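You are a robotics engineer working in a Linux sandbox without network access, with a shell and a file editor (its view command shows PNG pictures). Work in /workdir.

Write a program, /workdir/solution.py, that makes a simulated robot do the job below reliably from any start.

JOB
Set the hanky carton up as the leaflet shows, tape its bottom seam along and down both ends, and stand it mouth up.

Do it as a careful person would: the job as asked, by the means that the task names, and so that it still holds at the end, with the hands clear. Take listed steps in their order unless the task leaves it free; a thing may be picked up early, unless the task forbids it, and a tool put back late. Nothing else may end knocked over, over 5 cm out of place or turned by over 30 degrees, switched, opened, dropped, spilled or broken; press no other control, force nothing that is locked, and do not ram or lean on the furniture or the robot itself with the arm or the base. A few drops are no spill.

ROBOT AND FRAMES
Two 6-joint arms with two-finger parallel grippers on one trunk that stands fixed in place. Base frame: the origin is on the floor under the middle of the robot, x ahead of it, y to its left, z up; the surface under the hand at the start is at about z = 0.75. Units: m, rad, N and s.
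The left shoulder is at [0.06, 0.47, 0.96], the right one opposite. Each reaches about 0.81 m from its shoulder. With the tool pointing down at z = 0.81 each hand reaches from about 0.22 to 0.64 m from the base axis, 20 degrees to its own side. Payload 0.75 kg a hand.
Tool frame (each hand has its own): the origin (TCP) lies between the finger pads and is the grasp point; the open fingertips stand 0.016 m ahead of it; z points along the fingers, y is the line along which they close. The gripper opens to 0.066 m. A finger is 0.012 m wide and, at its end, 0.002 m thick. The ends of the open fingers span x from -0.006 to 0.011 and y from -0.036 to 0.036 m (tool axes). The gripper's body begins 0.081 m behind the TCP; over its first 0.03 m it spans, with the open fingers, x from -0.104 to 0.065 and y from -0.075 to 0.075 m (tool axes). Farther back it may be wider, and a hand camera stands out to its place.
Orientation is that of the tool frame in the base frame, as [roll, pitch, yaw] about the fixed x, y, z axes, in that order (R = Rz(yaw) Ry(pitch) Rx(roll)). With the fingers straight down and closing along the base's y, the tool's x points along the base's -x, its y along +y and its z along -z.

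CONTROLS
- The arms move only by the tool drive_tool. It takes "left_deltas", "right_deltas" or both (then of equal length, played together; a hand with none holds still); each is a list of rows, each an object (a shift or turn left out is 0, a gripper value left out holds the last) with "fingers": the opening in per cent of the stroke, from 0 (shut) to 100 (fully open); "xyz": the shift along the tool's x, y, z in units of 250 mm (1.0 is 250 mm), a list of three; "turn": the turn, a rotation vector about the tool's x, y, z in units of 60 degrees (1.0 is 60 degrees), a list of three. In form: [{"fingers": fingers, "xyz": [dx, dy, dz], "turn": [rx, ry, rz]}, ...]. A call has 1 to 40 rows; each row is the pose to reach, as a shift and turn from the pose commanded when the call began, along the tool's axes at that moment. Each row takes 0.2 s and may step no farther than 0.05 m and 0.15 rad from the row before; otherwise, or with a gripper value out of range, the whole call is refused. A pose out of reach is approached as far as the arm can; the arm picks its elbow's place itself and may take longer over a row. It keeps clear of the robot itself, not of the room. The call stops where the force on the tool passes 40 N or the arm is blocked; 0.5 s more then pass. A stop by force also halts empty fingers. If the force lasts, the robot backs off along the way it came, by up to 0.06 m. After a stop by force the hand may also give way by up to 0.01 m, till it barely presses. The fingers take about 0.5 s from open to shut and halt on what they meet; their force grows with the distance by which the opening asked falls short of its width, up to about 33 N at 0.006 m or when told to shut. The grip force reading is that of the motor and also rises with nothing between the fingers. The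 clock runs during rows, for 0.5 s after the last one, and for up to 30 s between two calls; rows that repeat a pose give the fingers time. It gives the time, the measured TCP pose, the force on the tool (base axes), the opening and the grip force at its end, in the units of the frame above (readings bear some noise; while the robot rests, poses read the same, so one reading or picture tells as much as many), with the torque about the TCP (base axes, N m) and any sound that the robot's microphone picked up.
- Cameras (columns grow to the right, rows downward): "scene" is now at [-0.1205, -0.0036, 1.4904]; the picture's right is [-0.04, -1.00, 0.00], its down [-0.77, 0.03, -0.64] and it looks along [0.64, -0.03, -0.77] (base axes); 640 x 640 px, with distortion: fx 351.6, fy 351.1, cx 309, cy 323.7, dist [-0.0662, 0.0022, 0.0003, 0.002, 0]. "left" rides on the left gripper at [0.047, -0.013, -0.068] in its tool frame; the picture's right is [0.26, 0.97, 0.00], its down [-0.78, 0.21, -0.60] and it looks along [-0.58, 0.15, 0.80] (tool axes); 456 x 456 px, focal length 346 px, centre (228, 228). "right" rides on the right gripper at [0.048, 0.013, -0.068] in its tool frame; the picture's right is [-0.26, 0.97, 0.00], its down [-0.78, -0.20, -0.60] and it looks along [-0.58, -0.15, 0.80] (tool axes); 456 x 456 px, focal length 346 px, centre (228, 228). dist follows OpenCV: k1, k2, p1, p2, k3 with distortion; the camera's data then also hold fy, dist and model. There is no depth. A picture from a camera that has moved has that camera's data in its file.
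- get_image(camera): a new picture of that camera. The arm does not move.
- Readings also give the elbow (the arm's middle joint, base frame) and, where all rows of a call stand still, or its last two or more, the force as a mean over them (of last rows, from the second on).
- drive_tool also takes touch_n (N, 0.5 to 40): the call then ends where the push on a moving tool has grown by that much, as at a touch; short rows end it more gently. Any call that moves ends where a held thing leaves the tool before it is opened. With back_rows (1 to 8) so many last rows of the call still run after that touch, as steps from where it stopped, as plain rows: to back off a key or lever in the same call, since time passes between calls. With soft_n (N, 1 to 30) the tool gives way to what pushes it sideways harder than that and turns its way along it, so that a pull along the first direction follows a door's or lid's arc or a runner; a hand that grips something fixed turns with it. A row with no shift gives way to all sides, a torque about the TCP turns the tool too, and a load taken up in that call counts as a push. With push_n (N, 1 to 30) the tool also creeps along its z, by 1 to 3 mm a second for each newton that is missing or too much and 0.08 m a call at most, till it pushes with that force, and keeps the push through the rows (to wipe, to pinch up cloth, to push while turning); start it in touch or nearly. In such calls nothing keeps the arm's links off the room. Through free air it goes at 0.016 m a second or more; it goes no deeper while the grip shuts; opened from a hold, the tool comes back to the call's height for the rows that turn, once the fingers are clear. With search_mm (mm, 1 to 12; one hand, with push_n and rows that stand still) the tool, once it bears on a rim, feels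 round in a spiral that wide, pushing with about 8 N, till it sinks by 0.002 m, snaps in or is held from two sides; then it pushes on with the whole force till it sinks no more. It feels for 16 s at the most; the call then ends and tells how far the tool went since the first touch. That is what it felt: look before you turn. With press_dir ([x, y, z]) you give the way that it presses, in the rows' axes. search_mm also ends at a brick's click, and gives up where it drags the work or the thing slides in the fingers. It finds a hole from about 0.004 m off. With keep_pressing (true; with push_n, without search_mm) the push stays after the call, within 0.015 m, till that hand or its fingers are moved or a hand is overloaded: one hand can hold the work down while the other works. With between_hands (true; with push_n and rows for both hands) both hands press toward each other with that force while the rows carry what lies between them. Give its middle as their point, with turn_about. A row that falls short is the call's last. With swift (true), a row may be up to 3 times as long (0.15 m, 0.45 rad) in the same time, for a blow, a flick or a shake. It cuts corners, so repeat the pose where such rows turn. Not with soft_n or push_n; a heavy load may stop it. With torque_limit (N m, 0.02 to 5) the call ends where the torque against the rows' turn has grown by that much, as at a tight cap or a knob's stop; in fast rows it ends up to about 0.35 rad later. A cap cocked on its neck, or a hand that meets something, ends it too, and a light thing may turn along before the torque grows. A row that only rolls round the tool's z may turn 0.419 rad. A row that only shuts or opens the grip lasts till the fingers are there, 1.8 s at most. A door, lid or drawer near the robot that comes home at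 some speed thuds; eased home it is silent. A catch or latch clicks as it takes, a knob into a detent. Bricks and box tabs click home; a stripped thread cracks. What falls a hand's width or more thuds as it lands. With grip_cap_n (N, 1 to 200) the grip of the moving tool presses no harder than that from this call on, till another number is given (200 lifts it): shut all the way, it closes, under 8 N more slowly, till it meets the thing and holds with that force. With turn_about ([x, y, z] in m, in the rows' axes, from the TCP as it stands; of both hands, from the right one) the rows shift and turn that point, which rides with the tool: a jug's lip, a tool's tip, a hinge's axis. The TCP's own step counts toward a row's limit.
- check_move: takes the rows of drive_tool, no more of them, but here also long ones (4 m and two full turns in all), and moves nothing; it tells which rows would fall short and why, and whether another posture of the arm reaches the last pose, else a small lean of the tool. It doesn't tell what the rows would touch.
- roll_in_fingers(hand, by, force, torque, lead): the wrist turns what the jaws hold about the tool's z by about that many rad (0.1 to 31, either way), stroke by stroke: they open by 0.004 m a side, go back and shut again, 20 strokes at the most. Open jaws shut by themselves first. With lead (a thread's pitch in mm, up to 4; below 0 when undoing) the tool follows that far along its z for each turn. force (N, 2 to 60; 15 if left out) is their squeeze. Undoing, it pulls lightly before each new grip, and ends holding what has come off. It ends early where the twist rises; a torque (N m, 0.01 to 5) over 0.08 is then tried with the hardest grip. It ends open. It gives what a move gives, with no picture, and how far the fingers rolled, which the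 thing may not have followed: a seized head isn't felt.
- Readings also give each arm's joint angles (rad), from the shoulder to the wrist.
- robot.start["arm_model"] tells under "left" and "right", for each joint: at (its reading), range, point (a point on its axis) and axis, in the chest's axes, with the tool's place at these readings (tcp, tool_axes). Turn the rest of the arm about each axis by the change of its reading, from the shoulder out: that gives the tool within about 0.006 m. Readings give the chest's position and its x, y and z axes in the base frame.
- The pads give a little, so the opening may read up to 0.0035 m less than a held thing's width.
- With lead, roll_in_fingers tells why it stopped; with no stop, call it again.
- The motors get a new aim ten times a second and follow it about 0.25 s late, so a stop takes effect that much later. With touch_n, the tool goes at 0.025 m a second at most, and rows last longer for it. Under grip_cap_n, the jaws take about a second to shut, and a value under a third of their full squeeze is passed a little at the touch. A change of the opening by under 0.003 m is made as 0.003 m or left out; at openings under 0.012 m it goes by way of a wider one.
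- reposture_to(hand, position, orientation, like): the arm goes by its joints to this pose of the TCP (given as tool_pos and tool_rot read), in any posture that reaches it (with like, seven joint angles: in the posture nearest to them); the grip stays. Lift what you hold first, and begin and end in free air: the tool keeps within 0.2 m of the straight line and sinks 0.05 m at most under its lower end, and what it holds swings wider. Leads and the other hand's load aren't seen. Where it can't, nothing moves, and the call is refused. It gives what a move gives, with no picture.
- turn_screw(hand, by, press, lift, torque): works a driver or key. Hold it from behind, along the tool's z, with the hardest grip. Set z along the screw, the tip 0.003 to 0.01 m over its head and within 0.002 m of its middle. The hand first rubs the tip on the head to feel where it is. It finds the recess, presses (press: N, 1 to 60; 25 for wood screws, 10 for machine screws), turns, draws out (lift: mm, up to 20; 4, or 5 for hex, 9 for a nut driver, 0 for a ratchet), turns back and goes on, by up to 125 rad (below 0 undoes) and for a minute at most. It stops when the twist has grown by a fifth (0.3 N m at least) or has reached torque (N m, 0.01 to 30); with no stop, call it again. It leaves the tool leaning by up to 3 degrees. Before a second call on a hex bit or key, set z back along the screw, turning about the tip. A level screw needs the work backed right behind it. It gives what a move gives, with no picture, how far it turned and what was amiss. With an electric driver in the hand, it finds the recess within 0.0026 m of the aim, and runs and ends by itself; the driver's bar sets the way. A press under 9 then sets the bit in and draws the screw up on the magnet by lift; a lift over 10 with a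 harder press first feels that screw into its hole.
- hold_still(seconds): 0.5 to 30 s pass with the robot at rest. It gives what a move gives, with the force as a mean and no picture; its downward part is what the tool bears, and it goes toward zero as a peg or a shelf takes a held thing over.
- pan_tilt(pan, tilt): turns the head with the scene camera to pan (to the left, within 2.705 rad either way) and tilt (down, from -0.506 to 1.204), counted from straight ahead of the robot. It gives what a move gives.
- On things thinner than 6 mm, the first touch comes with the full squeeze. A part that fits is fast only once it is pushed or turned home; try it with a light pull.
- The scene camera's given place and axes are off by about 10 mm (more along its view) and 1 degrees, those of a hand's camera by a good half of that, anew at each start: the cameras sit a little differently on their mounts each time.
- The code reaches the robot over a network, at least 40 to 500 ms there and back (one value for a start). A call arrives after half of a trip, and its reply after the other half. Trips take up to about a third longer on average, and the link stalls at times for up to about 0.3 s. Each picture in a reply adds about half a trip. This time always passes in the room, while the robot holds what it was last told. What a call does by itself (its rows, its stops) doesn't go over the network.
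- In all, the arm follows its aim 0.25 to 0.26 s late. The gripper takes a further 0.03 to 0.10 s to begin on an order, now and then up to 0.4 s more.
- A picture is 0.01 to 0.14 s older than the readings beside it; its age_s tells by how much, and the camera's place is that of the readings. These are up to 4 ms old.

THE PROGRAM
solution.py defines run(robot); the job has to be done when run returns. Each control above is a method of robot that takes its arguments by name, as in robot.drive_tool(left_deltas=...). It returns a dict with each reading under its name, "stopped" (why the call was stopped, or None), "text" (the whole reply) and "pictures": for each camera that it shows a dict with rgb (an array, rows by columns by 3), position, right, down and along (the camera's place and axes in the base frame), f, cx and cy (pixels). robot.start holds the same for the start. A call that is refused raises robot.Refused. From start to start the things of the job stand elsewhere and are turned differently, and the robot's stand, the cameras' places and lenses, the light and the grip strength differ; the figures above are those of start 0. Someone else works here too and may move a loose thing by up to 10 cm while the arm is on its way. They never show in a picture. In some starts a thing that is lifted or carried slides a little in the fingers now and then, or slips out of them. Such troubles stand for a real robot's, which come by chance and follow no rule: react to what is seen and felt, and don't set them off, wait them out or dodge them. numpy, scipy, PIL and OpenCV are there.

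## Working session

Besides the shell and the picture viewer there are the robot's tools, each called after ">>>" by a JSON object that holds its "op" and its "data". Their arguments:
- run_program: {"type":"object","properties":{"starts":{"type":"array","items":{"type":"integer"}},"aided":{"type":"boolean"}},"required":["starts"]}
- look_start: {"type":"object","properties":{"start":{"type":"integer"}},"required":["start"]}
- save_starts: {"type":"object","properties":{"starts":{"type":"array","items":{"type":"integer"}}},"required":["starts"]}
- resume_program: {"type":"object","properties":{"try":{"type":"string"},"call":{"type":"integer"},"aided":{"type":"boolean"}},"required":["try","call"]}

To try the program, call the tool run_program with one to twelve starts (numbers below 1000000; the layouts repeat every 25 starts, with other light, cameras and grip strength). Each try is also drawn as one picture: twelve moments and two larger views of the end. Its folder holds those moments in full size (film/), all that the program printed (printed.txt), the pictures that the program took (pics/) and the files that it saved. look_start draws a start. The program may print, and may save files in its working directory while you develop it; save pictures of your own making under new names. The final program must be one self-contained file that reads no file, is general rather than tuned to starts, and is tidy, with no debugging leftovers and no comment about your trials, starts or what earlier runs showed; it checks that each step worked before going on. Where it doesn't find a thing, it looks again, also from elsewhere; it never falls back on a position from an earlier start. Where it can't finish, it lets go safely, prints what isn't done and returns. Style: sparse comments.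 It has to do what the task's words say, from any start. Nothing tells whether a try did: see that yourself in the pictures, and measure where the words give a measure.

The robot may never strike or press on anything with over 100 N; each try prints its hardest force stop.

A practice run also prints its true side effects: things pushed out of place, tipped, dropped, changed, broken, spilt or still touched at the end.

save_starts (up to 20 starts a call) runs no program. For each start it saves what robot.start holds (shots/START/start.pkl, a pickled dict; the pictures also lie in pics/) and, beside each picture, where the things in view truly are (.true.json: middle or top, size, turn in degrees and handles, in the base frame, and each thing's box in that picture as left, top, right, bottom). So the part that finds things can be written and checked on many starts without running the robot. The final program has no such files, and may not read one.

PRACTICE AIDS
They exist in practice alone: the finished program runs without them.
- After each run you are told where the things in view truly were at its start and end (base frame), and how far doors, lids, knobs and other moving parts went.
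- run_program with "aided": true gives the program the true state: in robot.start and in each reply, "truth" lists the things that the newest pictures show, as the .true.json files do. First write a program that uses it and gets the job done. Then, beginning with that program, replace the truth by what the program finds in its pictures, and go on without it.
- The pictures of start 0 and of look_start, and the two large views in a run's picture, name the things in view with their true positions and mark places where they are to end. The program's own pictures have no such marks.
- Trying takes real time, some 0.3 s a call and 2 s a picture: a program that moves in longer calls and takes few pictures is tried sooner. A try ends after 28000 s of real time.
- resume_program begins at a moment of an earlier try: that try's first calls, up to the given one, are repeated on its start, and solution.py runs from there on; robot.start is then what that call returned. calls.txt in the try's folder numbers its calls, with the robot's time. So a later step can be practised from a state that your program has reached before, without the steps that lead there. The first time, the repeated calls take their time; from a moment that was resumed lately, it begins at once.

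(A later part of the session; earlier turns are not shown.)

```bash
cd /workdir && cat f/50_open.py f/55_fold.py f/70_flip.py
```

```text
# ---------------------------------------------------------------- the flat carton

FINGER_EDGE = (-0.0045, 0, 0.012)


def fence(point, outward, tilt):
    """Both open fingertips side by side against an edge that faces outward."""
    return tool(point, frame(-Z - outward * np.tan(rad(tilt)), outward), FINGER_EDGE)


def at_edges(centre, axis, span, heights, tilts=(14, 14)):
    return {h: fence(centre + SIDE[h] * axis * span / 2 + Z * z, SIDE[h] * axis, t) for h, z, t in zip(HANDS, heights, tilts)}


def squeeze(rig, poses, force, **options):
    """Moves both hands while they press toward each other; gives the distance between them."""
    line = unit(np.subtract(*[p + R @ FINGER_EDGE for p, R in poses.values()]))
    rig.move(poses, push={h: SIDE[h] * force * line for h in HANDS}, **options)
    return norm(np.subtract(*[p + R @ FINGER_EDGE for p, R in map(rig.pose, HANDS)]))


def uprights(centre, axis, span):
    """For each hand the most upright tilt at which it reaches its edge, or None."""
    def fits(h, tilt):
        return all(reachable({h: at_edges(centre, axis, span + gap, (z, z), (tilt, tilt))[h]}, 0.008, 0.014)
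                   for gap, z in ((0.05, 0.003), (0, 0), (0.04, 0.07)))

    return [next((t for t in (4, 9, 14, -2, -8) if fits(h, t)), None) for h in HANDS]


def catch_edges(rig, centre, axis, span, check):
    """Feels for the table, then closes in just above it; gives the heights and tilts."""
    tilts = uprights(centre, axis, span)

    def poses(gap, heights):
        return at_edges(centre, axis, span + 2 * gap, heights, tilts)

    above = poses(0.02, (0.07, 0.07))
    rig.swing(above, OPEN, {h: [above[h][0] + 0.05 * Z - 0.04 * SIDE[h] * Y] for h in HANDS})
    check()
    rig.move(poses(0.022, (0.02, 0.02)), passes=1)
    rig.move(poses(0.022, (0.003, 0.003)), step=0.004, push={h: -3 * Z for h in HANDS})
    floor = np.array([(p + R @ FINGER_EDGE)[2] - TABLE for p, R in map(rig.pose, HANDS)])
    if floor.max() > 0.011:
        raise Trouble('a finger came down on the carton')
    floor = np.maximum(floor, floor.max() - 0.003)
    for gap, up in ((0.026, 0.014), (0.018, 0.006), (0.011, 0.003), (0.005, 0.0015)):
        rig.move(poses(gap, floor + up), step=0.005)
    squeeze(rig, poses(-0.001, floor + 0.001), 1, step=0.004)
    if squeeze(rig, poses(-0.001, floor + 0.001), 4) < span - 0.014:
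        raise Trouble("the fingers missed the carton's edges")
    return floor, tilts


def turn_flat(rig, old, new, span, check):
    floor, tilts = catch_edges(rig, *old, span, check)
    for stand in [old] + stands(old, new, int(2 + abs(wrap(azimuth(new[1]) - azimuth(old[1]))) / 0.25)):
        tilts = [tilt if better is None else better for tilt, better in zip(tilts, uprights(*stand, span))]
        squeeze(rig, at_edges(*stand, span, floor + 0.006, tilts), 5 if span > 0.3 else 3, step=0.012)
    squeeze(rig, at_edges(*new, span, floor + 0.005, tilts), 0)
    rig.move(at_edges(*new, span + 0.025, (0.018, 0.018), tilts))
    rig.move(at_edges(*new, span + 0.025, (0.07, 0.07), tilts))


def askew(axis):
    return wrap(azimuth(axis) + np.pi / 2)


def in_reach(point, axis, span):
    return None not in uprights(point, axis, span)


def can_open(centre, u):
    return abs(askew(u)) < rad(42) and in_reach(centre, u, LONG + SHORT)


def plan_turn(centre, u, spot):
    """The hold on two opposite edges of the flat carton that turns it best toward lying crosswise: old stand, new stand, span."""
    plans = []
    for edge, span, shifts in ((u, LONG + SHORT, (0, 0.06)), (np.cross(Z, u), HIGH + 2 * FLAP, (0.02, 0.055, 0.1))):
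        axis = edge * np.sign(-edge[1])
        most = np.clip(askew(axis) - askew(u), -rad(55), rad(55)) - askew(axis)
        for shift, goal in itertools.product(shifts, (spot + 0.025 * X, spot)):
            offset = -shift * np.cross(Z, axis)
            if abs(askew(axis)) > rad(65) or not in_reach(centre + offset, axis, span):
                continue
            for R in (rot(Z * most * share) for share in np.linspace(1, 0.1, 10)):
                old, new = (centre + offset, axis), (goal + R @ offset, R @ axis)
                if all(in_reach(*stand, span) for stand in stands(old, new, 3)[::-1]):
                    plans.append((abs(askew(R @ u)) + 2 * shift - can_open(goal, R @ u), old, new, span))
                    break
    return min(plans, key=lambda plan: plan[0])[1:] if plans else None


def rake_flat(rig, centre, u, goal, check):
    """One hand pushes the edge that faces away from the goal."""
    v = np.cross(Z, u)
    edges = [(centre + s * half * a, s * a) for a, half in ((u, (LONG + SHORT) / 2), (v, HIGH / 2 + FLAP)) for s in (1, -1)]
    for edge, outward in sorted(edges, key=lambda e: e[1] @ (goal - centre))[:2]:
        hand, way = HANDS[int(edge[1] < 0)], min(outward @ (centre - goal), 0.09)
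        poses = [fence(edge + d * outward + z * Z, outward, -8) for d, z in ((0.016, 0.07), (0.016, 0.02), (0.014, 0.007), (-way, 0.005), (0.012 - way, 0.07))]
        if way > 0.02 and all(reachable({hand: pose}, 0.004) for pose in poses):
            rig.swing({hand: poses[0]}, OPEN, {hand: [poses[0][0] + 0.06 * Z - 0.06 * X]})
            check()
            rig.move({hand: poses[1]}, passes=1)
            rig.move({hand: poses[2:4]}, step=0.008)
            return rig.move({hand: poses[4]})
    raise Trouble('the flat carton is out of reach')


def open_tube(rig, old, new, check):
    """Squeezes the two folds together until the tube is bent past square, so that it springs back to square."""
    centre, u = new
    span = LONG + SHORT

    def tube(angle, slope, tilts):
        across = np.sqrt(LONG ** 2 + SHORT ** 2 + 2 * LONG * SHORT * np.cos(rad(angle)))
        rise = np.arcsin(SHORT * np.sin(rad(angle)) / across) - rad(slope)
        left = 0.015 + LONG * np.sin(rad(slope))
        return at_edges(centre, u, across * np.cos(rise), (left, left + across * np.sin(rise)), tilts)

    squeeze(rig, at_edges(*old, span, *catch_edges(rig, *old, span, check)), 8)
    squeeze(rig, at_edges(*old, span, (0.025, 0.028), (10, 10)), 9, step=0.006)
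    for stand in [old] + stands(old, new, int(1 + abs(wrap(azimuth(u) - azimuth(old[1]))) / 0.2 + norm(centre - old[0]) / 0.1)):
        across = squeeze(rig, at_edges(*stand, span, (0.07, 0.08), (14, 12)), 10, step=0.015)
    for tilts, force in (((18, 12), 13), ((22, 12), 16), ((27, 12), 17), ((30, 12), 19), ((30, 16), 21), ((30, 19), 21), ((30, 22), 21)):
        if across > span - 0.008:
            across = squeeze(rig, at_edges(*new, span, (0.075, 0.08), tilts), force)
    for step in ((45, 17, (28, 16)), (60, 21, (28, 19)), (75, 26, (30, 21)), (95, 33, (36, 21)), (115, 39, (43, 21)), (134, 42, (50, 21))):
        squeeze(rig, tube(*step), 13, step=0.008)
    for angle, slope, tilts, force in ((122, 32, (50, 28), 7), (110, 20, (50, 36), 4), (98, 8, (48, 42), 2)):
        squeeze(rig, tube(angle, slope, tilts), force, step=0.01)
    rig.move({h: rig.by(h, SIDE[h] * 0.05 * u + 0.02 * Z) for h in HANDS}, step=0.015)


# ---------------------------------------------------------------- standing it up and folding

def on_flap(centre, u, back=0):
    v = np.cross(Z, u)
    R = frame(v * np.cos(rad(38)) - u * np.sin(rad(38)), u)
    return centre - (HIGH / 2 + FLAP - 0.022) * v + 0.03 * u + (SHORT / 2 + 0.0015 + back / 4) * Z - back * R[:, 2], R


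def stand_up(rig, centre, u, place, along, check):
    """Pinches the lying tube's upper bottom flap and stands the tube on its top flaps."""
    (p, R), before, v = on_flap(centre, u), on_flap(centre, u, 0.06), np.cross(Z, u)
    if not reachable({'right': before}, 0.004, 0):
        raise Trouble('the lying carton is out of reach')
    rig.swing({'right': before}, 0.05, {'right': [before[0] + 0.06 * u - 0.02 * v + 0.1 * Z]}, -1)
    check()
    reach = p - centre
    rig.move({'right': (p, R)}, step=0.02, passes=1)
    rig.grip('right', 0)
    rig.move({'right': (p + 0.05 * Z, R)})
    turn = np.array([along, -Z, np.cross(Z, along)]).T @ np.array([u, v, Z])
    end = place + (HIGH / 2 + FLAP) * Z + turn @ reach
    R = rot(along * rad(-4)) @ turn @ R
    end = end + 0.004 * np.cross(Z, along)
    high = (end + 0.04 * Z, R)
    rig.swing({'right': high}, via={'right': [p + 0.13 * Z, (p + end) / 2 + 0.11 * Z]})
    rig.move({'right': (end + 0.015 * Z, R)})
    rig.move({'right': (end, R)}, step=0.008)


def on_short(hand, place, u, angle, r):
    """The point of a short flap that is bent by angle, r from its crease."""
    out = SIDE[hand] * u
    return place + out * (LONG / 2 + 0.003 - r * np.sin(rad(angle))) + Z * (FLAP + HIGH - 0.003 + r * np.cos(rad(angle)))


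def fold_short(rig, hand, place, u, width, asides):
    """Bends a short flap in with the farther fingertip, which keeps the given distances from the flap's middle."""
    out, v, other = SIDE[hand] * u, np.cross(Z, u), HANDS[hand == 'left']

    def pose(angle, lean, yaw, r, aside):
        R = frame(v * np.sin(rad(yaw)) - out * np.cos(rad(yaw)) - Z * np.tan(rad(lean)), -Z)
        return tool(on_short(hand, place, u, angle, r) + aside * v, R, (0.004, -SIDE[hand] * width / 2, TIP))

    start = pose(-40, 30, 24, 0.066, asides[0])
    rig.swing({hand: start}, width, {hand: [start[0] + 0.02 * out + 0.08 * Z]})
    rig.move({hand: pose(-9, 30, 24, 0.055, asides[0])}, passes=1)
    rig.move({hand: pose(-3, 30, 24, 0.055, asides[1])}, step=0.008)
    for (angle, *rest, force), aside in zip(((10, 30, 24, 0.055, 3), (28, 32, 24, 0.054, 4), (50, 36, 22, 0.052, 4),
                                             (80, 44, 16, 0.048, 3), (108, 50, 6, 0.042, 0)), asides[2:]):
        normal = -out * np.cos(rad(angle)) - Z * np.sin(rad(angle))
        rig.move({hand: pose(angle, *rest, aside), other: rig.aim[other]}, step=0.01,
                 push={hand: force * normal, other: force * out * np.cos(rad(angle))})
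    rig.move({hand: [pose(70, 50, 6, 0.05, aside), pose(15, 50, 6, 0.1, aside)]}, step=0.025)


def fold_first(rig, place, u):
    """The nearer finger runs outside the front flap and keeps the tube from shearing."""
    fold_short(rig, 'left', place, u, 0.058, (-0.036, -0.017, -0.014, -0.014, -0.015, -0.018, -0.022))


def fold_second(rig, place, u):
    """Pushes close to the wall that the other hand holds, where the push shears the tube least."""
    fold_short(rig, 'right', place, u, 0, (0.053, 0.053, 0.053, 0.051, 0.043, 0.03, 0.018))


def crease_shorts(rig, place, u, check):
    """Bends both short flaps far in and holds them there, so that they spring back no farther than level."""
    v = np.cross(Z, u)

    def poses(angle, r, lean=0):
        return {h: tool(on_short(h, place, u, angle, r) + 0.01 * v, frame(-Z - SIDE[h] * u * np.tan(rad(lean)), -v)) for h in HANDS}

    rig.swing(poses(10, 0.085, 25), 0)
    check()
    rig.move(poses(35, 0.058, 15), passes=1)
    for k in ((70, 0.05, 5), (105, 0.04), (130, 0.034)):
        rig.move(poses(*k), step=0.012)
    for k, force in (((145, 0.03), 2), ((152, 0.029), 5)):
        rig.move(poses(*k), step=0.006, push={h: SIDE[h] * force * u for h in HANDS})
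    rig.wait(2.5)
    rig.move(poses(125, 0.032), step=0.01)
    rig.move({h: [poses(70, 0.045)[h], poses(25, 0.09, 20)[h]] for h in HANDS}, step=0.02)


def pinch(rig, hand, p, R, check):
    rig.swing({hand: (p + 0.055 * Z, R)}, 0.05)
    check()
    rig.move({hand: (p, R)}, step=0.02, passes=1)
    rig.grip(hand, 0)


def hold_short(rig, hand, place, u, check):
    v = np.cross(Z, u)
    pinch(rig, hand, on_short(hand, place, u, 0, 0.05) - 0.01 * v, frame(0.25 * v - Z, -v), check)


def hold_back(rig, hand, place, u, check):
    R = rot(u * rad(-4)) @ frame(-Z * np.cos(rad(38)) - SIDE[hand] * u * np.sin(rad(38)), SIDE[hand] * u)
    pinch(rig, hand, place + SIDE[hand] * 0.04 * u + (SHORT / 2 + 0.005) * np.cross(Z, u) + (2 * FLAP + HIGH - 0.022) * Z, R, check)


def let_go(rig, hand, u):
    rig.grip(hand, 0.03)
    rig.relax(hand)
    rig.move({hand: [rig.by(hand, 0.05 * (Z - rig.aim[hand][1][:, 2]) / 1.7), rig.by(hand, 0.07 * Z + SIDE[hand] * 0.1 * u)]})


def carry(rig, hand, old, new):
    """Slides the pinched carton from one stand to another; a stand is its middle and its long axis."""
    p, R = rig.aim[hand]
    turn = rot(Z * wrap(azimuth(new[1]) - azimuth(old[1])))
    end = (new[0] + turn @ (p - old[0]), turn @ R)
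    rig.move({hand: [(p + 0.008 * Z, R), (end[0] + 0.008 * Z, end[1]), end]}, step=0.015, passes=1)


def fold_long(rig, place, u, check):
    """Pushes both long flaps down, each always square to its face and harder where it sticks."""
    v = np.cross(Z, u)
    ahead = {'left': unit(u - 0.4 * v), 'right': unit(v - u)}
    crease = {h: place - SIDE[h] * v * (SHORT / 2 + 0.011) + Z * (FLAP + HIGH + 0.002) for h in HANDS}

    def ray(h, angle):
        return Z * np.cos(rad(angle)) + SIDE[h] * v * np.sin(rad(angle))

    def pose(h, angle, r, lead=0, back=0):
        tip = crease[h] + r * ray(h, angle) + lead * ray(h, angle + 90) - back * ahead[h]
        return tool(tip, frame(ahead[h] * np.cos(rad(50)) - Z * np.sin(rad(50)), -Z))

    def bent(h):
        p, R = rig.pose(h)
        d = p + TIP * R[:, 2] - crease[h]
        return np.degrees(np.arctan2(SIDE[h] * v @ d, d[2]))

    rig.swing({h: pose(h, -18, 0.11, back=0.03) for h in HANDS}, 0.012)
    check()
    rig.move({h: pose(h, -25, 0.058) for h in HANDS}, passes=1)
    rig.move({h: pose(h, 0, 0.056) for h in HANDS}, step=0.01, push={h: 3 * ray(h, 90) for h in HANDS})
    angles, force = {h: bent(h) for h in HANDS}, {h: 4 for h in HANDS}
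    while min(angles.values()) < 76 and max(force.values()) < 11:
        rig.move({h: pose(h, min(a, 76) + 4, 0.055 - 0.00008 * a, 0.011) for h, a in angles.items()}, step=0.008,
                 push={h: force[h] * ray(h, a + 90) for h, a in angles.items()})
        for h in HANDS:
            force[h] += 2 * (angles[h] < 76 and bent(h) < angles[h] + 5)
            angles[h] = bent(h)
    rig.move({h: [pose(h, a - 45, 0.05), pose(h, a - 70, 0.09, back=0.04)] for h, a in angles.items()}, step=0.02)
    if min(angles.values()) < 76:
        raise Trouble('the long flaps jam on the short ones')


# ---------------------------------------------------------------- turning it over

CORNER_HEIGHT = FLAP + 0.042


def at_corners(middle, axis, height, spin=0, gap=0):
    """The open fingers of both hands astride two opposite upright edges."""
    tilt, poses = rad(27) * np.cos(spin), {}
    for h in HANDS:
        R = rot(axis * spin) @ frame(-SIDE[h] * axis * np.cos(tilt) - Z * np.sin(tilt), -Z)
        poses[h] = tool(middle + height * Z + SIDE[h] * (0.1035 + gap) * axis, R)
    return poses


def diagonal(u):
    return rot(-Z * rad(26)) @ u


def beside_corners(rig, place, u):
    poses = at_corners(place, diagonal(u), CORNER_HEIGHT, 0, 0.06)
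    if not reachable(poses, 0.004, 0):
        raise Trouble("the carton's corners are out of reach")
    rig.swing(poses, OPEN, {h: [poses[h][0] + 0.14 * Z] for h in HANDS}, -1)


def lift_box(rig, old, new, over):
    """Takes the carton between both hands to a new stand of its diagonal; on the way it may be rolled over about it."""
    def bring(middle, axis, height, spin=0, force=6, **options):
        rig.move(at_corners(middle, axis, height, spin), push={h: -SIDE[h] * force * axis for h in HANDS}, **options)

    spin, low = (np.pi, LID - TABLE - CORNER_HEIGHT) if over else (0, CORNER_HEIGHT)
    rig.move(at_corners(*old, CORNER_HEIGHT, 0, 0.012), step=0.015, passes=1)
    for force in (3, 6):
        bring(*old, CORNER_HEIGHT, 0, force, step=0.004)
    bring(*old, CORNER_HEIGHT + 0.02, step=0.005)
    for stand, height in zip(stands(old, new, 2), (0.15, 0.17) if over else (0.132, 0.132)):
        bring(*stand, height, step=0.012)
    for angle in np.linspace(0, spin, 1 + 6 * over)[1:]:
        bring(*new, 0.17, angle)
    bring(*new, low + 0.015, spin, step=0.015)
    bring(*new, low - 0.004, spin, step=0.004)
    bring(*new, low - 0.004, spin, 0)
    for up, gap, step in ((0.012, 0.025, 0.01), (0.06, 0.05, 0.02), (0.17, 0.08, 0.04)):
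        rig.move(at_corners(*new, low + up, spin, gap), step=step)
    rig.park(*HANDS)
```

```bash
cd /workdir && cat f/20_sight.py; cat f/dev.py
```

```text
# ---------------------------------------------------------------- fitting outlines to pictures

DIRECTIONS = 12


def arm_mask(view, joints):
    """True where the arms may hide the room."""
    mask = np.zeros(view.rgb.shape[:2], np.uint8)
    for hand, q in joints.items():
        p, R, _ = fk(hand, q)
        parts = [p + part @ R.T for part in HAND_PARTS + [np.r_[HAND_PARTS[0], block((-0.02, 0.02), (-0.055, 0.055), (-0.06, -0.08))]]]
        links = np.array([fk(hand, q[:k])[0] for k in (2, 4)])
        parts += [t * links[0] + (1 - t) * links[1] + block(*[(-0.03, 0.03)] * 3) for t in np.linspace(0, 1, 12) if view.name != hand]
        for uv in map(view.project, parts):
            if uv.min() > -1e4:
                cv2.fillConvexPoly(mask, cv2.convexHull(uv.astype(np.int32)), 1)
    return cv2.dilate(mask, np.ones((5, 5)))


def tones(rgb):
    """Brightness, warmth and greenness on a log scale."""
    mix = np.array([[0.33, 0.33, 0.33], [1.2, 0, -1.2], [-0.8, 1.6, -0.8]], np.float32)
    return np.log(rgb.astype(np.float32) + 0.12 * float(np.percentile(rgb, 90))) @ mix.T


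def blueness(rgb):
    warmth = tones(rgb)[..., 1]
    return np.clip(np.median(warmth[200:450, 150:550]) - warmth, 0.3, 1.6)


class Sight:
    """How surely a picture shows an edge, by direction and pixel: sharp for fitting, soft for searching."""

    def __init__(self, view, hidden, layers, least=0.03):
        self.view, self.hidden = view, hidden
        y, x = np.mgrid[-7:8, -7:8]
        power = []
        for a in np.arange(DIRECTIONS) * np.pi / DIRECTIONS:
            along, across = x * np.cos(a) + y * np.sin(a), y * np.cos(a) - x * np.sin(a)
            kernel = across * np.exp(-0.5 * ((along / 2.6) ** 2 + (across / 0.85) ** 2))
            power.append((cv2.filter2D(layers, -1, 2 * kernel / np.abs(kernel).sum()).reshape(*hidden.shape, -1) ** 2).sum(2))
        noise = 9 * np.median(np.array(power)[:, ::3, ::3]) + least ** 2
        self.sharp, self.soft = [], []
        for k, p in enumerate(power):
            a = k * np.pi / DIRECTIONS
            sides = [cv2.warpAffine(p, np.array([[1, 0, -s * np.sin(a)], [0, 1, s * np.cos(a)]]), p.shape[::-1]) for s in (1, -1)]
            edge = (p >= np.maximum(*sides)) * p / (p + noise + 4 * power[k - DIRECTIONS // 2]) * (hidden == 0)
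            edge = edge.astype(np.float32) * max(abs(np.sin(a)), abs(np.cos(a))) ** -1
            clutter = cv2.GaussianBlur(edge, (0, 0), 7)
            self.sharp.append(2.8 * (cv2.GaussianBlur(edge, (0, 0), 1.0) - clutter))
            self.soft.append(8 * (cv2.GaussianBlur(edge, (0, 0), 2.4) - clutter))
        self.sharp, self.soft = np.array(self.sharp + self.sharp[:1]), np.array(self.soft + self.soft[:1])

    def match(self, strokes, soft=False, order=1):
        """The length of edge, in pixels, that is found along short strokes (..., n, 2, 3)."""
        uv = self.view.project(strokes)
        middle, d = (uv[..., 0, :] + uv[..., 1, :]) / 2, uv[..., 1, :] - uv[..., 0, :]
        where = [np.arctan2(d[..., 1], d[..., 0]) % np.pi * DIRECTIONS / np.pi, middle[..., 1], middle[..., 0]]
        return (map_coordinates(self.soft if soft else self.sharp, where, order=order) * np.hypot(d[..., 0], d[..., 1])).sum(-1)

    def rate(self, strokes):
        """The share of an outline that is seen, and its merit; strokes that fall on each other count once."""
        uv = self.view.project(strokes)
        middle, d = uv.mean(1), uv[:, 1] - uv[:, 0]
        length = norm(d, axis=1) + 1e-6
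        along, across = d / length[:, None], d[:, ::-1] * [1, -1] / length[:, None]
        ahead, aside = (middle @ axis.T - (middle * axis).sum(1) for axis in (along, across))
        overlap = np.clip((length[:, None] + length) / 2 - np.abs(ahead), 0, np.minimum(length[:, None], length)) / length
        weight = 1 / np.maximum((overlap * np.exp(-(aside / 2.5) ** 2) * (along @ along.T) ** 16).sum(0), 1)
        found = self.match(strokes[:, None]) @ weight
        clear = (length * map_coordinates(1 - self.hidden, middle.T[::-1], order=0)) @ weight
        return found / (clear + 20), found - 0.15 * clear

    def search(self, strokes_at, spots, yaws, keep=6):
        """The best few stands (x, y, yaw) of an outline on a grid of spots (rows, columns, 3)."""
        scores = np.array([self.match(strokes_at(yaw) + spots[:, :, None, None], True, 0) for yaw in yaws])
        peaks = np.argwhere(scores == maximum_filter(scores, 5))
        peaks = sorted(peaks, key=lambda k: -scores[tuple(k)])[:keep]
        return [np.r_[spots[i, j, :2], yaws[k]] for k, i, j in peaks]

    def refine(self, strokes_of, start, steps, doubt=np.inf, soft=(True, False)):
        x = np.zeros(len(start))
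        for blurred in soft:
            cost = lambda x: np.sum((x / doubt) ** 2) - self.match(strokes_of(start + x * steps), blurred)
            simplex = x + np.eye(len(x) + 1, len(x), -1) * (1 if blurred else 0.5)
            x = minimize(cost, x, method='Nelder-Mead', options={'initial_simplex': simplex, 'xatol': 0.03, 'fatol': 0.05}).x
        return start + x * steps


def grid(x, y, step):
    return np.stack(np.broadcast_arrays(np.arange(*x, step)[:, None], np.arange(*y, step), 0), -1)


def strokes_along(lines, step):
    strokes = []
    for line in lines:
        for a, b in zip(line, line[1:]):
            t = np.linspace(0, 1, int(norm(b - a) / step + 0.01) + 2)[:, None]
            strokes.append(np.stack([a + t[:-1] * (b - a), a + t[1:] * (b - a)], 1))
    return np.vstack(strokes)


def silhouettes(solids, eye):
    """The closed outlines of convex solids as seen from eye."""
    axes = frame(solids[0].mean(0) - eye, [0.3, 0.5, 0.7])
    rays = [(solid - eye) @ axes for solid in solids]
    hulls = [cv2.convexHull((d[:, :2] / d[:, 2:]).astype(np.float32), returnPoints=False)[:, 0] for d in rays]
    return [solid[np.r_[hull, hull[0]]] for solid, hull in zip(solids, hulls)]


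def in_view(strokes, sheets, eye):
    """Which strokes no rectangular sheet hides from eye."""
    points = strokes.mean(1)[:, None]
    origin, a, b = sheets[:, 0], sheets[:, 1] - sheets[:, 0], sheets[:, 3] - sheets[:, 0]
    normal, ray = np.cross(a, b), (eye - points) / norm(eye - points, axis=-1, keepdims=True)
    t = ((origin - points) * normal).sum(-1) / ((ray * normal).sum(-1) + 1e-12)
    hit = points + t[..., None] * ray - origin
    inside = [np.abs((hit * side).sum(-1) / (side * side).sum(-1) - 0.5) < 0.5 for side in (a, b)]
    return ~((t > 0.001) & inside[0] & inside[1]).any(1)


# ---------------------------------------------------------------- the carton and the gun

Carton = collections.namedtuple('Carton', 'rest shear flaps place u seen merit')


def carton_sheets(shear, flaps):
    """Walls, flaps and label in the carton's own axes: x along the long walls, y toward the mouth, z toward the label.
    The bottom flaps' angles go front, right, back, left."""
    long, short = 0.1065 * X, 0.0722 * np.array([np.cos(rad(shear)), 0, np.sin(rad(shear))])
    corners, sheets = np.array([-long - short, long - short, long + short, short - long]), []
    for k, (a, b, angle) in enumerate(zip(corners, np.roll(corners, -1, 0), flaps)):
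        along, half = unit(b - a), 0.0555 - 0.003 * (k % 2)
        sheets.append([a - half * Y, b - half * Y, b + half * Y, a + half * Y])
        a, b = a + 0.002 * along, b - 0.002 * along
        bent = np.sin(rad(angle)) * np.cross(along, Y) - np.cos(rad(angle)) * Y
        for hinge, reach in ((half * Y, FLAP * Y), (-half * Y, (FLAP + 0.0015) * bent)):
            sheets.append([a + hinge, a + hinge + reach, b + hinge + reach, b + hinge])
    label = short + block((-0.088, 0.012), (-0.0365, 0.0365), (0.002,))
    return np.array(sheets + [label[[0, 1, 3, 2]], label[[3, 2, 0, 1]]])


def carton_pose(rest, x):
    """The middle and the axes of a carton that lies, stands bottom up or stands mouth up at x = (x, y, yaw, shear)."""
    u = heading(x[2])
    mouth, height = {'lying': (np.cross(Z, u), 0.002 + 0.0722 * np.sin(rad(x[3]))), 'bottom up': (-Z, 0.1255), 'mouth up': (Z, 0.057)}[rest]
    return np.array([x[0], x[1], TABLE + height]), np.array([u, mouth, np.cross(u, mouth)]).T


def carton_strokes(rest, x, flaps, step, eye=None):
    """The carton's edges; with an eye, also which of them it can see."""
    middle, axes = carton_pose(rest, x)
    sheets = middle + carton_sheets(x[3], flaps) @ axes.T
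    strokes = strokes_along(sheets, step)
    return strokes if eye is None else (strokes, in_view(strokes, sheets, eye))


def fit_carton(sight, shape, spots, yaws):
    """Fits a shape (rest, shear, flaps) to a picture; the flaps are taken as expected unless the picture clearly differs."""
    (rest, shear, expected), eye, centre = shape, sight.view.p, spots.mean((0, 1))

    def visible(x, flaps, step=0.009):
        strokes, shown = carton_strokes(rest, x, flaps, step, eye)
        return strokes[shown]

    def polish(x, flaps):
        shown = carton_strokes(rest, x, flaps, 0.009, eye)[1]
        steps = [0.005, 0.005, 0.03, 3 * (shear > 5)]
        return sight.refine(lambda x: carton_strokes(rest, x, flaps, 0.009)[shown], x, steps, np.array([99, 99, 99, 1.4]))

    def merit(x, flaps):
        return sight.rate(visible(x, flaps))[1] - 15 * np.sum(np.abs(flaps - expected) > 9) - ((x[3] - shear) / 4) ** 2

    flaps = np.array(expected)
    stands = sight.search(lambda yaw: visible([*centre[:2], yaw, shear], flaps, 0.03) - centre, spots, yaws)
    x = max((polish(np.r_[stand, shear], flaps) for stand in stands), key=lambda x: merit(x, flaps))
    if rest == 'bottom up' and min(expected) < 80:
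        for k in (1, 3, 0, 2):
            tries = [np.where(np.arange(4) == k, angle, flaps) for angle in range(-12, 100 if k % 2 else 70, 3)]
            flaps = max(tries, key=lambda flaps: merit(x, flaps))
        x = polish(x, flaps)
    return Carton(rest, x[3], flaps, np.r_[x[:2], TABLE], heading(x[2]), sight.rate(visible(x, flaps))[0], merit(x, flaps))


def disc(x, y, r, *heights):
    return np.array([[x, y, z] + r * heading(a) for z in heights for a in np.arange(24) * np.pi / 12])


GUN_BLUE = [disc(0, 0, 0.036, 0.025), block((-0.188, -0.064), (-0.0365, -0.0155), (-0.013, 0.015))]
GUN_REST = [disc(0, 0, 0.053, -0.024, 0.024), disc(0, 0, 0.053, 0.024), disc(0.1055, -0.06, 0.012, -0.024, 0.024),
            np.array([[x, y, z] for x, y in ((-0.07, 0.025), (-0.07, -0.037), (0.115, -0.066), (0.03, 0.025)) for z in (-0.029, -0.026)])]
GUN_HEIGHT = TABLE + 0.029


def fit_lying_gun(sight, spots):
    """Finds the blue hub and handle; gives how well they are seen, and the gun's origin and axes."""
    def outline(x, step=0.008):
        origin, G = np.array([x[0], x[1], GUN_HEIGHT]), rot(Z * x[2])
        return origin, G, strokes_along(silhouettes(GUN_BLUE, (sight.view.p - origin) @ G), step)

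    def placed(x, local):
        return [x[0], x[1], GUN_HEIGHT] + local @ rot(Z * x[2]).T

    centre, fits = spots.mean((0, 1)), []
    for x in sight.search(lambda yaw: placed([0, 0, yaw], outline([*centre[:2], yaw], 0.025)[2]), spots, rad(np.arange(-180, 180, 8)), 3):
        local = outline(x)[2]
        x = sight.refine(lambda x: placed(x, local), x, [0.005, 0.005, 0.05])
        fits.append((*sight.rate(placed(x, local)), outline(x)[:2]))
    return max(fits, key=lambda fit: fit[1])[::2]


def fit_held_gun(sight, origin, G):
    """Starts from where the gun should be; it may have turned between the fingers."""
    def moved(x):
        turned = G @ rot(x[3:])
        return origin + G @ (HANDLE + x[:3]) - turned @ HANDLE, turned

    def strokes(x):
        origin, turned = moved(x)
        return origin + local @ turned.T

    local = strokes_along(silhouettes(GUN_BLUE + GUN_REST, (sight.view.p - origin) @ G), 0.008)
    tries = block(np.arange(-0.016, 0.017, 0.004), (0,), np.arange(-0.012, 0.013, 0.004), (0,), rad(np.arange(-12, 31, 2)), (0,))
    x = tries[np.argmax(sight.match(np.array([strokes(x) for x in tries]), True, 0))]
    for soft in (True, False):
        local = strokes_along(silhouettes(GUN_BLUE + GUN_REST, (sight.view.p - moved(x)[0]) @ moved(x)[1]), 0.008)
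        x = sight.refine(strokes, x, [0.003] * 3 + [0.02] * 3, np.array([3, 0.3, 3, 0.5, 3, 0.5]), (soft,))
    return sight.rate(strokes(x))[0], moved(x)


def tape_contrast(view, start, along, across, pieces):
    """For each 2 cm of a strip, how much its colour differs from the card on both sides."""
    a, b = np.meshgrid(np.linspace(-0.06, 0.06, 61), np.linspace(0.004, 0.016, 7))
    points = start + (b + 0.02 * np.arange(pieces)[:, None, None])[..., None] * along + a[..., None] * across
    patch = cv2.remap(view.rgb, view.project(points).astype(np.float32).reshape(-1, 61, 2), None, cv2.INTER_LINEAR)
    colour = tones(patch).reshape(pieces, 7, 61, 3).mean(1) * [0.5, 1, 1]
    return max((np.min([norm(np.median(colour[:, k + 11:k + 32], 1) - colour[:, k + side:k + side + 6].mean(1), axis=1)
                        for side in (1, 37)], 0) for k in range(18)), key=np.sum)


import pickle, builtins, sys
DRY = '/tmp/dry' in __import__('os').getcwd()
np.set_printoptions(precision=3, suppress=True, linewidth=200)
_log = open('log.txt', 'w'); TRUTH = {}; SNAP = {}; VIEWS = []; RIG = [None]; JOB = []; QUIET = [False]; NOTE = {}
def log(*a): builtins.print(*a, file=_log, flush=True)
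def mm(v): return '[' + ' '.join(f'{x*1000:.0f}' for x in v) + ']'
class Spy:
    def __init__(s, robot, n): s.r = robot; s.n = n; s.start = robot.start; s.Refused = robot.Refused; s.note(robot.start)
    def note(s, r):
        for t in r.get('truth', None) or []: TRUTH[t['name']] = t
    def __getattr__(s, name):
        def call(**k):
            g = RIG[0]
            if JOB: NOTE['job'] = {k: v for k, v in JOB[0].__dict__.items() if k not in ('rig', 'eyes')}
            if g: NOTE['_q'] = {h: g.told_joints(h) for h in HANDS}; SNAP[s.n] = pickle.dumps((g.error, g.sent, g.aim, g.trim, NOTE, TRUTH, g.push, g.drag, g.load))
            s.n += 1; r = getattr(s.r, name)(**k); s.note(r)
            extra = [l for l in r['text'].split('\n') if not l.startswith(('time_s', 'left_', 'right_', 'chest', 'head')) and 'joints allow' not in l and 'stops so far' not in l]
            if name != 'get_image' and ([e for e in extra if e.replace(', rip', '') != 'heard: rip'] or r['stopped']): log('  !!', s.n, name, ' | '.join(e[:60 if 'touch_n' in k else 260] for e in extra))
            return r
        return call
def angles():
    d = {n.replace('hanky carton ', '').replace('bottom', 'B').replace('top', 'T').replace(' flap', '').replace(' ', ''): t['now'] for n, t in TRUTH.items() if 'hanky' in n and 'now' in t}
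    t = TRUTH.get('hanky carton')
    if not t: return ''
    return f"W={d.get('leftwall',0):.0f} " + ' '.join(f'{k[0]+k[-1]}={d[k]:.0f}' for k in sorted(d, key=lambda k: k[-1] + k[0]) if abs(d[k]) > 2 and 'wall' not in k) + f" {mm(t['centre'])} {t['yaw']:.0f}/{t['tilt']}"
def state(g, hands, tag):
    if not QUIET[0]: log(g.robot.n, f"{g.reply['time_s']:.0f}s", tag, *[f"{h[0]}{mm(g.pose(h)[0])} e{mm(g.pose(h)[0]-g.aim[h][0])} F{mm(g.force(h)/1000)}" + (f" p{norm(g.push[h]):.1f} w{g.width(h)*1000:.1f} T{norm(g.reply[h+'_wrist_torque']):.2f} {','.join(g.heard)}" if g.load[h][0] else f' w{g.width(h)*1000:.0f}' if tag != 'm' else '') for h in hands], angles().split('[')[0][:5]+'['+angles().split('[')[-1] if g.load['right'][0] else angles())
def _wrap(name, hands, tag):
    f = getattr(Rig, name)
    def w(g, *a, **k):
        r = f(g, *a, **k); state(g, hands(a), tag); return r
    setattr(Rig, name, w)
_cal = Rig.calibrate
def cal(g): QUIET[0] = True; _cal(g); QUIET[0] = False
Rig.calibrate = cal
_wrap('move', lambda a: a[0], 'm'); _wrap('swing', lambda a: a[0], 'sw'); _wrap('grip', lambda a: a[:1], 'g'); _wrap('wait', lambda a: [], 'wait')
REC = []
_send = Rig.send
def send(g, rows, grip, options):
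    for h in rows:
        w = min(off_trunk(*displaced(h, ps, g.told_joints(h), g.error[h][6:])) for ps in rows[h])
        if w < 0: log('  !! deck', g.robot.n + 1, h, round(w, 3))
    r = _send(g, rows, grip, options); REC.append((g.robot.n, {k: v for k, v in g.reply.items() if k not in ('pictures', 'truth', 'text')}, dict(g.sent), list(rows))); return r
Rig.send = send
_look = Rig.look
def look(g, cam):
    v = _look(g, cam); VIEWS.append((g.robot.n, dict(v.__dict__), dict(TRUTH), {h: (g.pose(h), g.width(h)) for h in HANDS})); return v
Rig.look = look
_init = Rig.__init__
def init(g, robot):
    _init(g, Spy(robot, RESUME[0] if RESUME else 0)); RIG[0] = g
    if RESUME:
        g.error, g.sent, g.aim, tr, n, t, *pu = pickle.loads(RESUME[1]); g.trim = tr if pu else g.trim; g.push = pu[0] if pu else g.push; g.drag = pu[1] if len(pu) > 1 else g.drag; g.load = pu[2] if len(pu) > 2 else g.load; NOTE.update(n); TRUTH.update({**t, **TRUTH})
Rig.__init__ = init
def true_box():
    t = TRUTH['hanky carton']; u = heading(rad(t['yaw']))
    return (np.array(t['centre']) + TRUTH['hanky carton back wall']['centre']) / 2, u, np.cross(Z, u)
def true_gun():
    t = TRUTH['blue tape gun']; G = rot(Z * rad(t['yaw']))
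    return np.array(t['centre']) + G @ [0.035, 0.0095, 0], G
def standing():
    t = TRUTH['hanky carton back wall']; u = heading(rad(TRUTH['hanky carton']['yaw'])); c = np.array(t['centre']) - 0.0715 * np.cross(Z, u); c[2] = TABLE; return c, u
def gunlog(g):
    p,R=g.pose('right'); G=R@GRASP.T; O=p-G@HANDLE; t=TRUTH['blue tape gun']
    log('   gun: centre off',mm((np.array(t['centre'])-(O+G@[-0.035,-0.0095,0]))@G),'handle off',mm((np.array(t['handles'][0])-(O+G@[-0.1287,-0.0258,0]))@G),t['tilt'],[n for n in TRUTH if 'tape' in n or 'strip' in n][2:])
def true_carton():
    t = TRUTH['hanky carton back wall']; v = -unit(t['axis']); u = unit(np.subtract(t['pivot'], t['centre'])); u = unit(u - v * (u @ v)); n = np.cross(u, v)
    W = rad(180 - t['now']); return np.array(t['centre']) - 0.0715 * (np.cos(W) * u + np.sin(W) * n), u, v, np.degrees(W)
def _eye(name, f):
    g = getattr(Eyes, name)
    def w(e, *a):
        t = __import__('time').process_time()
        try: r = g(e, *a)
        except Trouble as x: log(e.rig.robot.n, 'see', name, 'FAILED', angles()); NOTE.setdefault('tags', {})[e.rig.robot.n] = 'failed ' + name; raise
        NOTE.setdefault('tags', {})[e.rig.robot.n] = name; log(e.rig.robot.n, f"{e.rig.reply['time_s']:.0f}s see", f(e, r), f"({__import__('time').process_time()-t:.0f}s)"); return r
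    setattr(Eyes, name, w)
def _carton(e, r):
    out = f'{r.rest} {mm(r.place[:2])} {np.degrees(azimuth(r.u)):.0f} W{r.shear:.0f} {r.flaps} q{r.seen:.2f}/{r.merit:.0f}'
    if 'hanky carton back wall' in TRUTH:
        c, u, v, W = true_carton(); out += f' d{mm((r.place-c)[:2])} {np.degrees(wrap(azimuth(r.u)-azimuth(u))):.0f} ' + angles().split('[')[0]
    return out
_eye('carton', _carton); _eye('table_edge', lambda e, r: f'edge {r:.3f}')
_eye('gun', lambda e, r: f'gun {mm(r[0][:2])} {np.degrees(azimuth(r[1][:,0])):.0f}' + (f' d{mm((r[0]-true_gun()[0])[:2])}' if 'blue tape gun' in TRUTH else ''))
_eye('held_gun', lambda e, r: f'held {mm((r[0]+r[1]@HANDLE)@HELD[1])} {np.degrees(rvec(HELD[1].T@r[1])).round(1)}')
_eye('tail_is_long', lambda e, r: f'tail {r}'); _eye('seam_is_taped', lambda e, r: f'seam {r}')
_tc = tape_contrast
def tape_contrast(v, a, b, c, n):
    r = _tc(v, a, b, c, n); log('say contrast', (r if n > 2 else _tc(v, a, b, c, 4)).round(2)); return r
def print(*a): log('say', *a); builtins.print(*a)
_ns = Job.next_step
def ns(j, c):
    JOB[:] = [j]; r = _ns(j, c); log('say step', r[0].__name__); return r
Job.next_step = ns
_fe = fit_errors
def fit_errors(views):
    r = _fe(views); log('say agree', dict(r[1])); return r
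real_run = run
def resumed(robot):
    j = Job.__new__(Job); j.rig = Rig(robot); j.rig.head = GAZES[0]; j.eyes = Eyes(j.rig); j.__dict__.update(NOTE['job']); JOB[:] = [j]; return j
def _staged(name):
    f = globals()[name]
    def w(*a, **k):
        log('--', name); 
        return f(*a, **k)
    globals()[name] = w
for _n in 'open_tube turn_flat stand_up crease_shorts fold_short hold_back carry fold_long hold_lid take_gun lay_gun tape hold_side lift_box withdraw'.split(): _staged(_n)
if DRY:
    _pose = Rig.pose; Rig.pose = lambda g, h: g.aim[h] if h in g.aim and g.push[h].any() else _pose(g, h)
def run(robot):
    try: main(robot)
    except (SystemError, Trouble) as e: log('ENDED', repr(e))
    finally:
        g = RIG[0]; NOTE['_q'] = {h: g.told_joints(h) for h in HANDS}; SNAP[g.robot.n] = pickle.dumps((g.error, g.sent, g.aim, g.trim, NOTE, TRUTH, g.push, g.drag, g.load))
        pickle.dump(SNAP, open('snap.pkl', 'wb')); pickle.dump(VIEWS, open('views.pkl', 'wb')); pickle.dump(REC, open('rec.pkl', 'wb'))

from scipy.optimize import least_squares
def true_held(g):
    g.look('scene'); t=TRUTH['blue tape gun']; p,R=g.pose('right'); G0=R@GRASP.T; O0=p-G0@HANDLE
    def f(x):
        G=G0@rot(x[3:]); O=O0+G0@x[:3]
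        return np.r_[(O+G@[-0.035,-0.0095,0]-t['centre'])/0.0005,(O+G@[-0.1287,-0.0258,0]-t['handles'][0])/0.0005,(np.degrees(np.arccos(G[2,2]))-t['tilt'])/0.4,np.degrees(wrap(azimuth(G[:,0])-rad(t['yaw'])))*norm(G[:2,0])**2/0.5,x[3:]/0.1]
    x=least_squares(f,np.zeros(6)+1e-3).x; O,G=O0+G0@x[:3],G0@rot(x[3:])
    log('   held: shift',mm(x[:3]+np.cross(x[3:],HANDLE)),'rot',np.degrees(x[3:]).round(1))
    return O,G
def rollerlog(g,place,u):
    O,G=true_held(g); c,u=standing(); B=np.c_[-u,np.cross(Z,u),Z]
    log('   roller',mm((O+G@ROLLER-np.r_[c[:2],LID])@B),'axis',np.degrees(G[:,2]@B)[[0,2]].round(1),'lean',round(np.degrees(np.arctan2(G[:,0]@u,-G[2,0]))),g.heard)
```

```bash
cd /workdir && ./R 077 | cut -c1-220 | head -120; cat R; cat LL; cat t4.py
```

```text
== 077_start103: open stand left right crease slide longs tape flip  held [-3 -0 -3] [-1.2 4.9 0.3] 
[0.79 0.83 0.79 0.06] [0.23 0.37 0.52 0.02] 
== 077_start107: turn turn turn turn turn turn  
  !! 49 drive_tool right hand out of reach, approached as far as the arm can: row 20 (row 20: the arm can't take that pose from th
say Looking again, since a pose is out of reach.
  !! 56 drive_tool right hand out of reach, approached as far as the arm can: row 20 (row 20: the arm can't take that pose from th
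  !! 63 drive_tool right hand out of reach, approached as far as the arm can: row 19 (row 19: the arm can't take that pose from th
say Looking again, since the flat carton is out of reach.
say Looking again, since the flat carton is out of reach.
say Not done: the carton is not taped and stood mouth up with the gun put back, since a step does not have its effect.
  !! 160 drive_tool right hand out of reach, approached as far as the arm can: row 3 (row 3: the arm can't take that pose from thi

== 077_start110: open stand left right crease slide longs tape tape tape tape tape tape  
  !! 205 drive_tool right hand out of reach, approached as far as the arm can: row 3 (row 3: the arm can't take that pose from thi
  !! 206 drive_tool right hand out of reach, approached as far as the arm can: row 1 (row 1: the arm can't take that pose from thi
say Looking again, since it found no way there; nothing moved.
  !! 208 drive_tool stopped in row 5 (right hand): the held thing left the tool; the commanded pose is now the measured one
  !! 237 drive_tool right hand out of reach, approached as far as the arm can: row 3 (row 3: the arm can't take that pose from thi
  !! 238 drive_tool right hand out of reach, approached as far as the arm can: row 1 (row 1: the arm can't take that pose from thi
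say Looking again, since it found no way there; nothing moved.
  !! 240 drive_tool right hand out of reach, approached as far as the arm can: row 10 (row 10: joint 4 at its end (1 is at the sho
  !! 247 drive_tool right hand out of reach, approached as far as the arm can: row 20 (row 20: the arm can't take that pose from t
  !! 254 drive_tool right hand out of reach, approached as far as the arm can: row 20 (row 20: the arm can't take that pose from t
  !! 261 drive_tool right hand out of reach, approached as far as the arm can: row 20 (row 20: the arm can't take that pose from t
  !! 290 drive_tool right hand out of reach, approached as far as the arm can: row 2 (row 2: the arm can't take that pose from thi

== 077_start111: open open stand left right crease slide longs tape tape tape tape tape tape  
  !! 47 drive_tool stopped in row 8 (right hand): the held thing left the tool; the commanded pose is now the measured one
say Looking again, since stopped in row 8 (right hand): the held thing left the tool; the commanded pose is now the measured one.
  !! 239 drive_tool stopped in row 10 (right hand): the held thing left the tool; the commanded pose is now the measured one
say Looking again, since stopped in row 10 (right hand): the held thing left the tool; the commanded pose is now the measured one.
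  !! 269 drive_tool stopped in row 5 (right hand): the held thing left the tool; the commanded pose is now the measured one
say Looking again, since stopped in row 5 (right hand): the held thing left the tool; the commanded pose is now the measured one.
  !! 314 drive_tool stopped in row 3 (right hand): the force on the tool passed its limit at 41 N (the readings are from after the
say Looking again, since stopped in row 3 (right hand): the force on the tool passed its limit at 41 N (the readings are from afte
  !! 360 drive_tool stopped in row 3 (right hand): the force on the tool passed its limit at 41 N (the readings are from after the
say Looking again, since stopped in row 3 (right hand): the force on the tool passed its limit at 41 N (the readings are from afte
  !! 406 drive_tool stopped in row 3 (right hand): the force on the tool passed its limit at 40 N (the readings are from after the
say Looking again, since stopped in row 3 (right hand): the force on the tool passed its limit at 40 N (the readings are from afte

== 077_start112: open stand left right crease slide longs tape flip  held [-3 0 -0] [-1.6 2.9 0.4] 
[0.68 0.81 0.77 0.08] [0.25 0.42 0.56 0.02] 
== 077_start113: open stand left right crease slide longs tape flip  held [-2 -0 -1] [-0.9 3.4 0.1] 
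[0.69 0.78 0.8  0.15] [0.35 0.46 0.59 0.01] 
== 077_start114: open stand left right right crease slide crease slide slide slide slide slide  
  !! 169 drive_tool left hand out of reach, approached as far as the arm can: row 2 (row 2: the arm is stretched; short by 0.007 m
say Looking again, since the carton has moved.
say Looking again, since the carton has moved.
  !! 227 drive_tool left hand out of reach, approached as far as the arm can: row 5 (row 5: the arm is stretched; short by 0.007 m
say Looking again, since the carton has moved.
  !! 239 drive_tool left hand out of reach, approached as far as the arm can: row 1 (row 1: the arm is stretched; short by 0.01 m 
  !! 251 drive_tool left hand out of reach, approached as far as the arm can: row 1 (row 1: the arm is stretched; short by 0.017 m
  !! 254 drive_tool left hand out of reach, approached as far as the arm can: row 1 (row 1: the arm is stretched; short by 0.012 m
  !! 257 drive_tool left hand out of reach, approached as far as the arm can: row 2 (row 2: the arm is stretched; short by 0.011 m
  !! 262 drive_tool left hand out of reach, approached as far as the arm can: row 1 (row 1: the arm is stretched; short by 0.041 m
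  !! 266 drive_tool left hand out of reach, approached as far as the arm can: row 1 (row 1: the arm is stretched; short by 0.017 m
  !! 269 drive_tool left hand out of reach, approached as far as the arm can: row 1 (row 1: the arm is stretched; short by 0.013 m

== 077_start116: open stand left right crease slide longs tape tape flip  held [7 0 0] [-0.3 1.9 0.4] 
  !! 199 drive_tool right hand out of reach, approached as far as the arm can: row 2 (row 2: the arm can't take that pose from thi
  !! 200 drive_tool right hand out of reach, approached as far as the arm can: row 3 (row 3: joint 4 at its end (1 is at the shoul
say Looking again, since it found no way there; nothing moved.
  !! 202 drive_tool right hand out of reach, approached as far as the arm can: row 7 (row 7: joint 4 at its end (1 is at the shoul
[0.6  0.81 0.74 0.02] [0.14 0.45 0.81 0.02] 
== 077_start119: open stand left right crease slide longs tape flip  held [-4 0 -1] [-1.3 -0.5 0.1] 
  !! 248 drive_tool stopped in row 5 (right hand): the held thing left the tool; the commanded pose is now the measured one
say Looking again, since stopped in row 5 (right hand): the held thing left the tool; the commanded pose is now the measured one.
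295 see gun FAILED W=89 bB=90 fB=90 lB=90 rB=90 [478 6 806] -107/90
say Looking again, since the tape gun is not to be seen.
313 see gun FAILED W=89 bB=90 fB=90 lB=90 rB=90 [478 6 806] -107/90
say Looking again, since the tape gun is not to be seen.
331 see gun FAILED W=89 bB=90 fB=90 lB=90 rB=90 [478 6 806] -107/90
say Looking again, since the tape gun is not to be seen.
349 see gun FAILED W=89 bB=90 fB=90 lB=90 rB=90 [478 6 806] -107/90
say Looking again, since the tape gun is not to be seen.
367 see gun FAILED W=89 bB=90 fB=90 lB=90 rB=90 [478 6 806] -107/90
say Looking again, since the tape gun is not to be seen.
[0.65 0.8  0.72 0.05] [0.51 0.7  0.81 0.02] 
#!/bin/bash
# R run : one-glance report
for d in /workdir/runs/$1*; do echo "== $(basename $d): $(grep '^say step' $d/log.txt | cut -c10- | sed 's/fold_//; s/_seam//' | tr '\n' ' ') $(grep -o 'held \[.*\]' $d/log.txt | tr -s ' ' | tr '\n' ' ')"; grep -E '!!|ENDED|^say [LN]|FAILED' $d/log.txt | grep -v 'heard: \(rip[, ]*\)*\(snap\)\?$\|deck' | cut -c1-${2:-130} | head -${3:-12}; grep 'say contrast' $d/log.txt | awk 'NF<9' | cut -c14- | tr '\n' ' '; echo; grep -A22 Traceback $d/printed.txt; done
#!/bin/bash
# LL [run] from to : compact log
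d=$(ls -d /workdir/runs/${1}* | tail -1); awk -v a=${2:-0} -v b=${3:-999} '($1+0>=a && $1+0<=b) || ($1+0==0 && on) {print} {if($1+0>0) on=($1>=a&&$1<=b)}' $d/log.txt | sed 's/\( [lr]\[[^F]*F[^]]*\]\) [lr]\[[^W]*W/\1 W/; s/ [0-9]*s / /' | cut -c1-${4:-130}
from lib import *
import sys
d=glob.glob(f'runs/{sys.argv[1]}*')[0]
for n,r,sent,hs in pickle.load(open(d+'/rec.pkl','rb')):
    if int(sys.argv[2])<=n<=int(sys.argv[3]) and 'right' in hs:
        q=np.delete(r['right_joint angles'],2); p,R,_=fk('right',q)
        print(n,q.round(2),'left',round(postures('right',p,R)[1],3),'F',r['right_force'],'T',r['right_wrist_torque'],'z',R[:,2].round(2),'elbow',r['right_elbow'],r['stopped'] and r['stopped'][:60])
```

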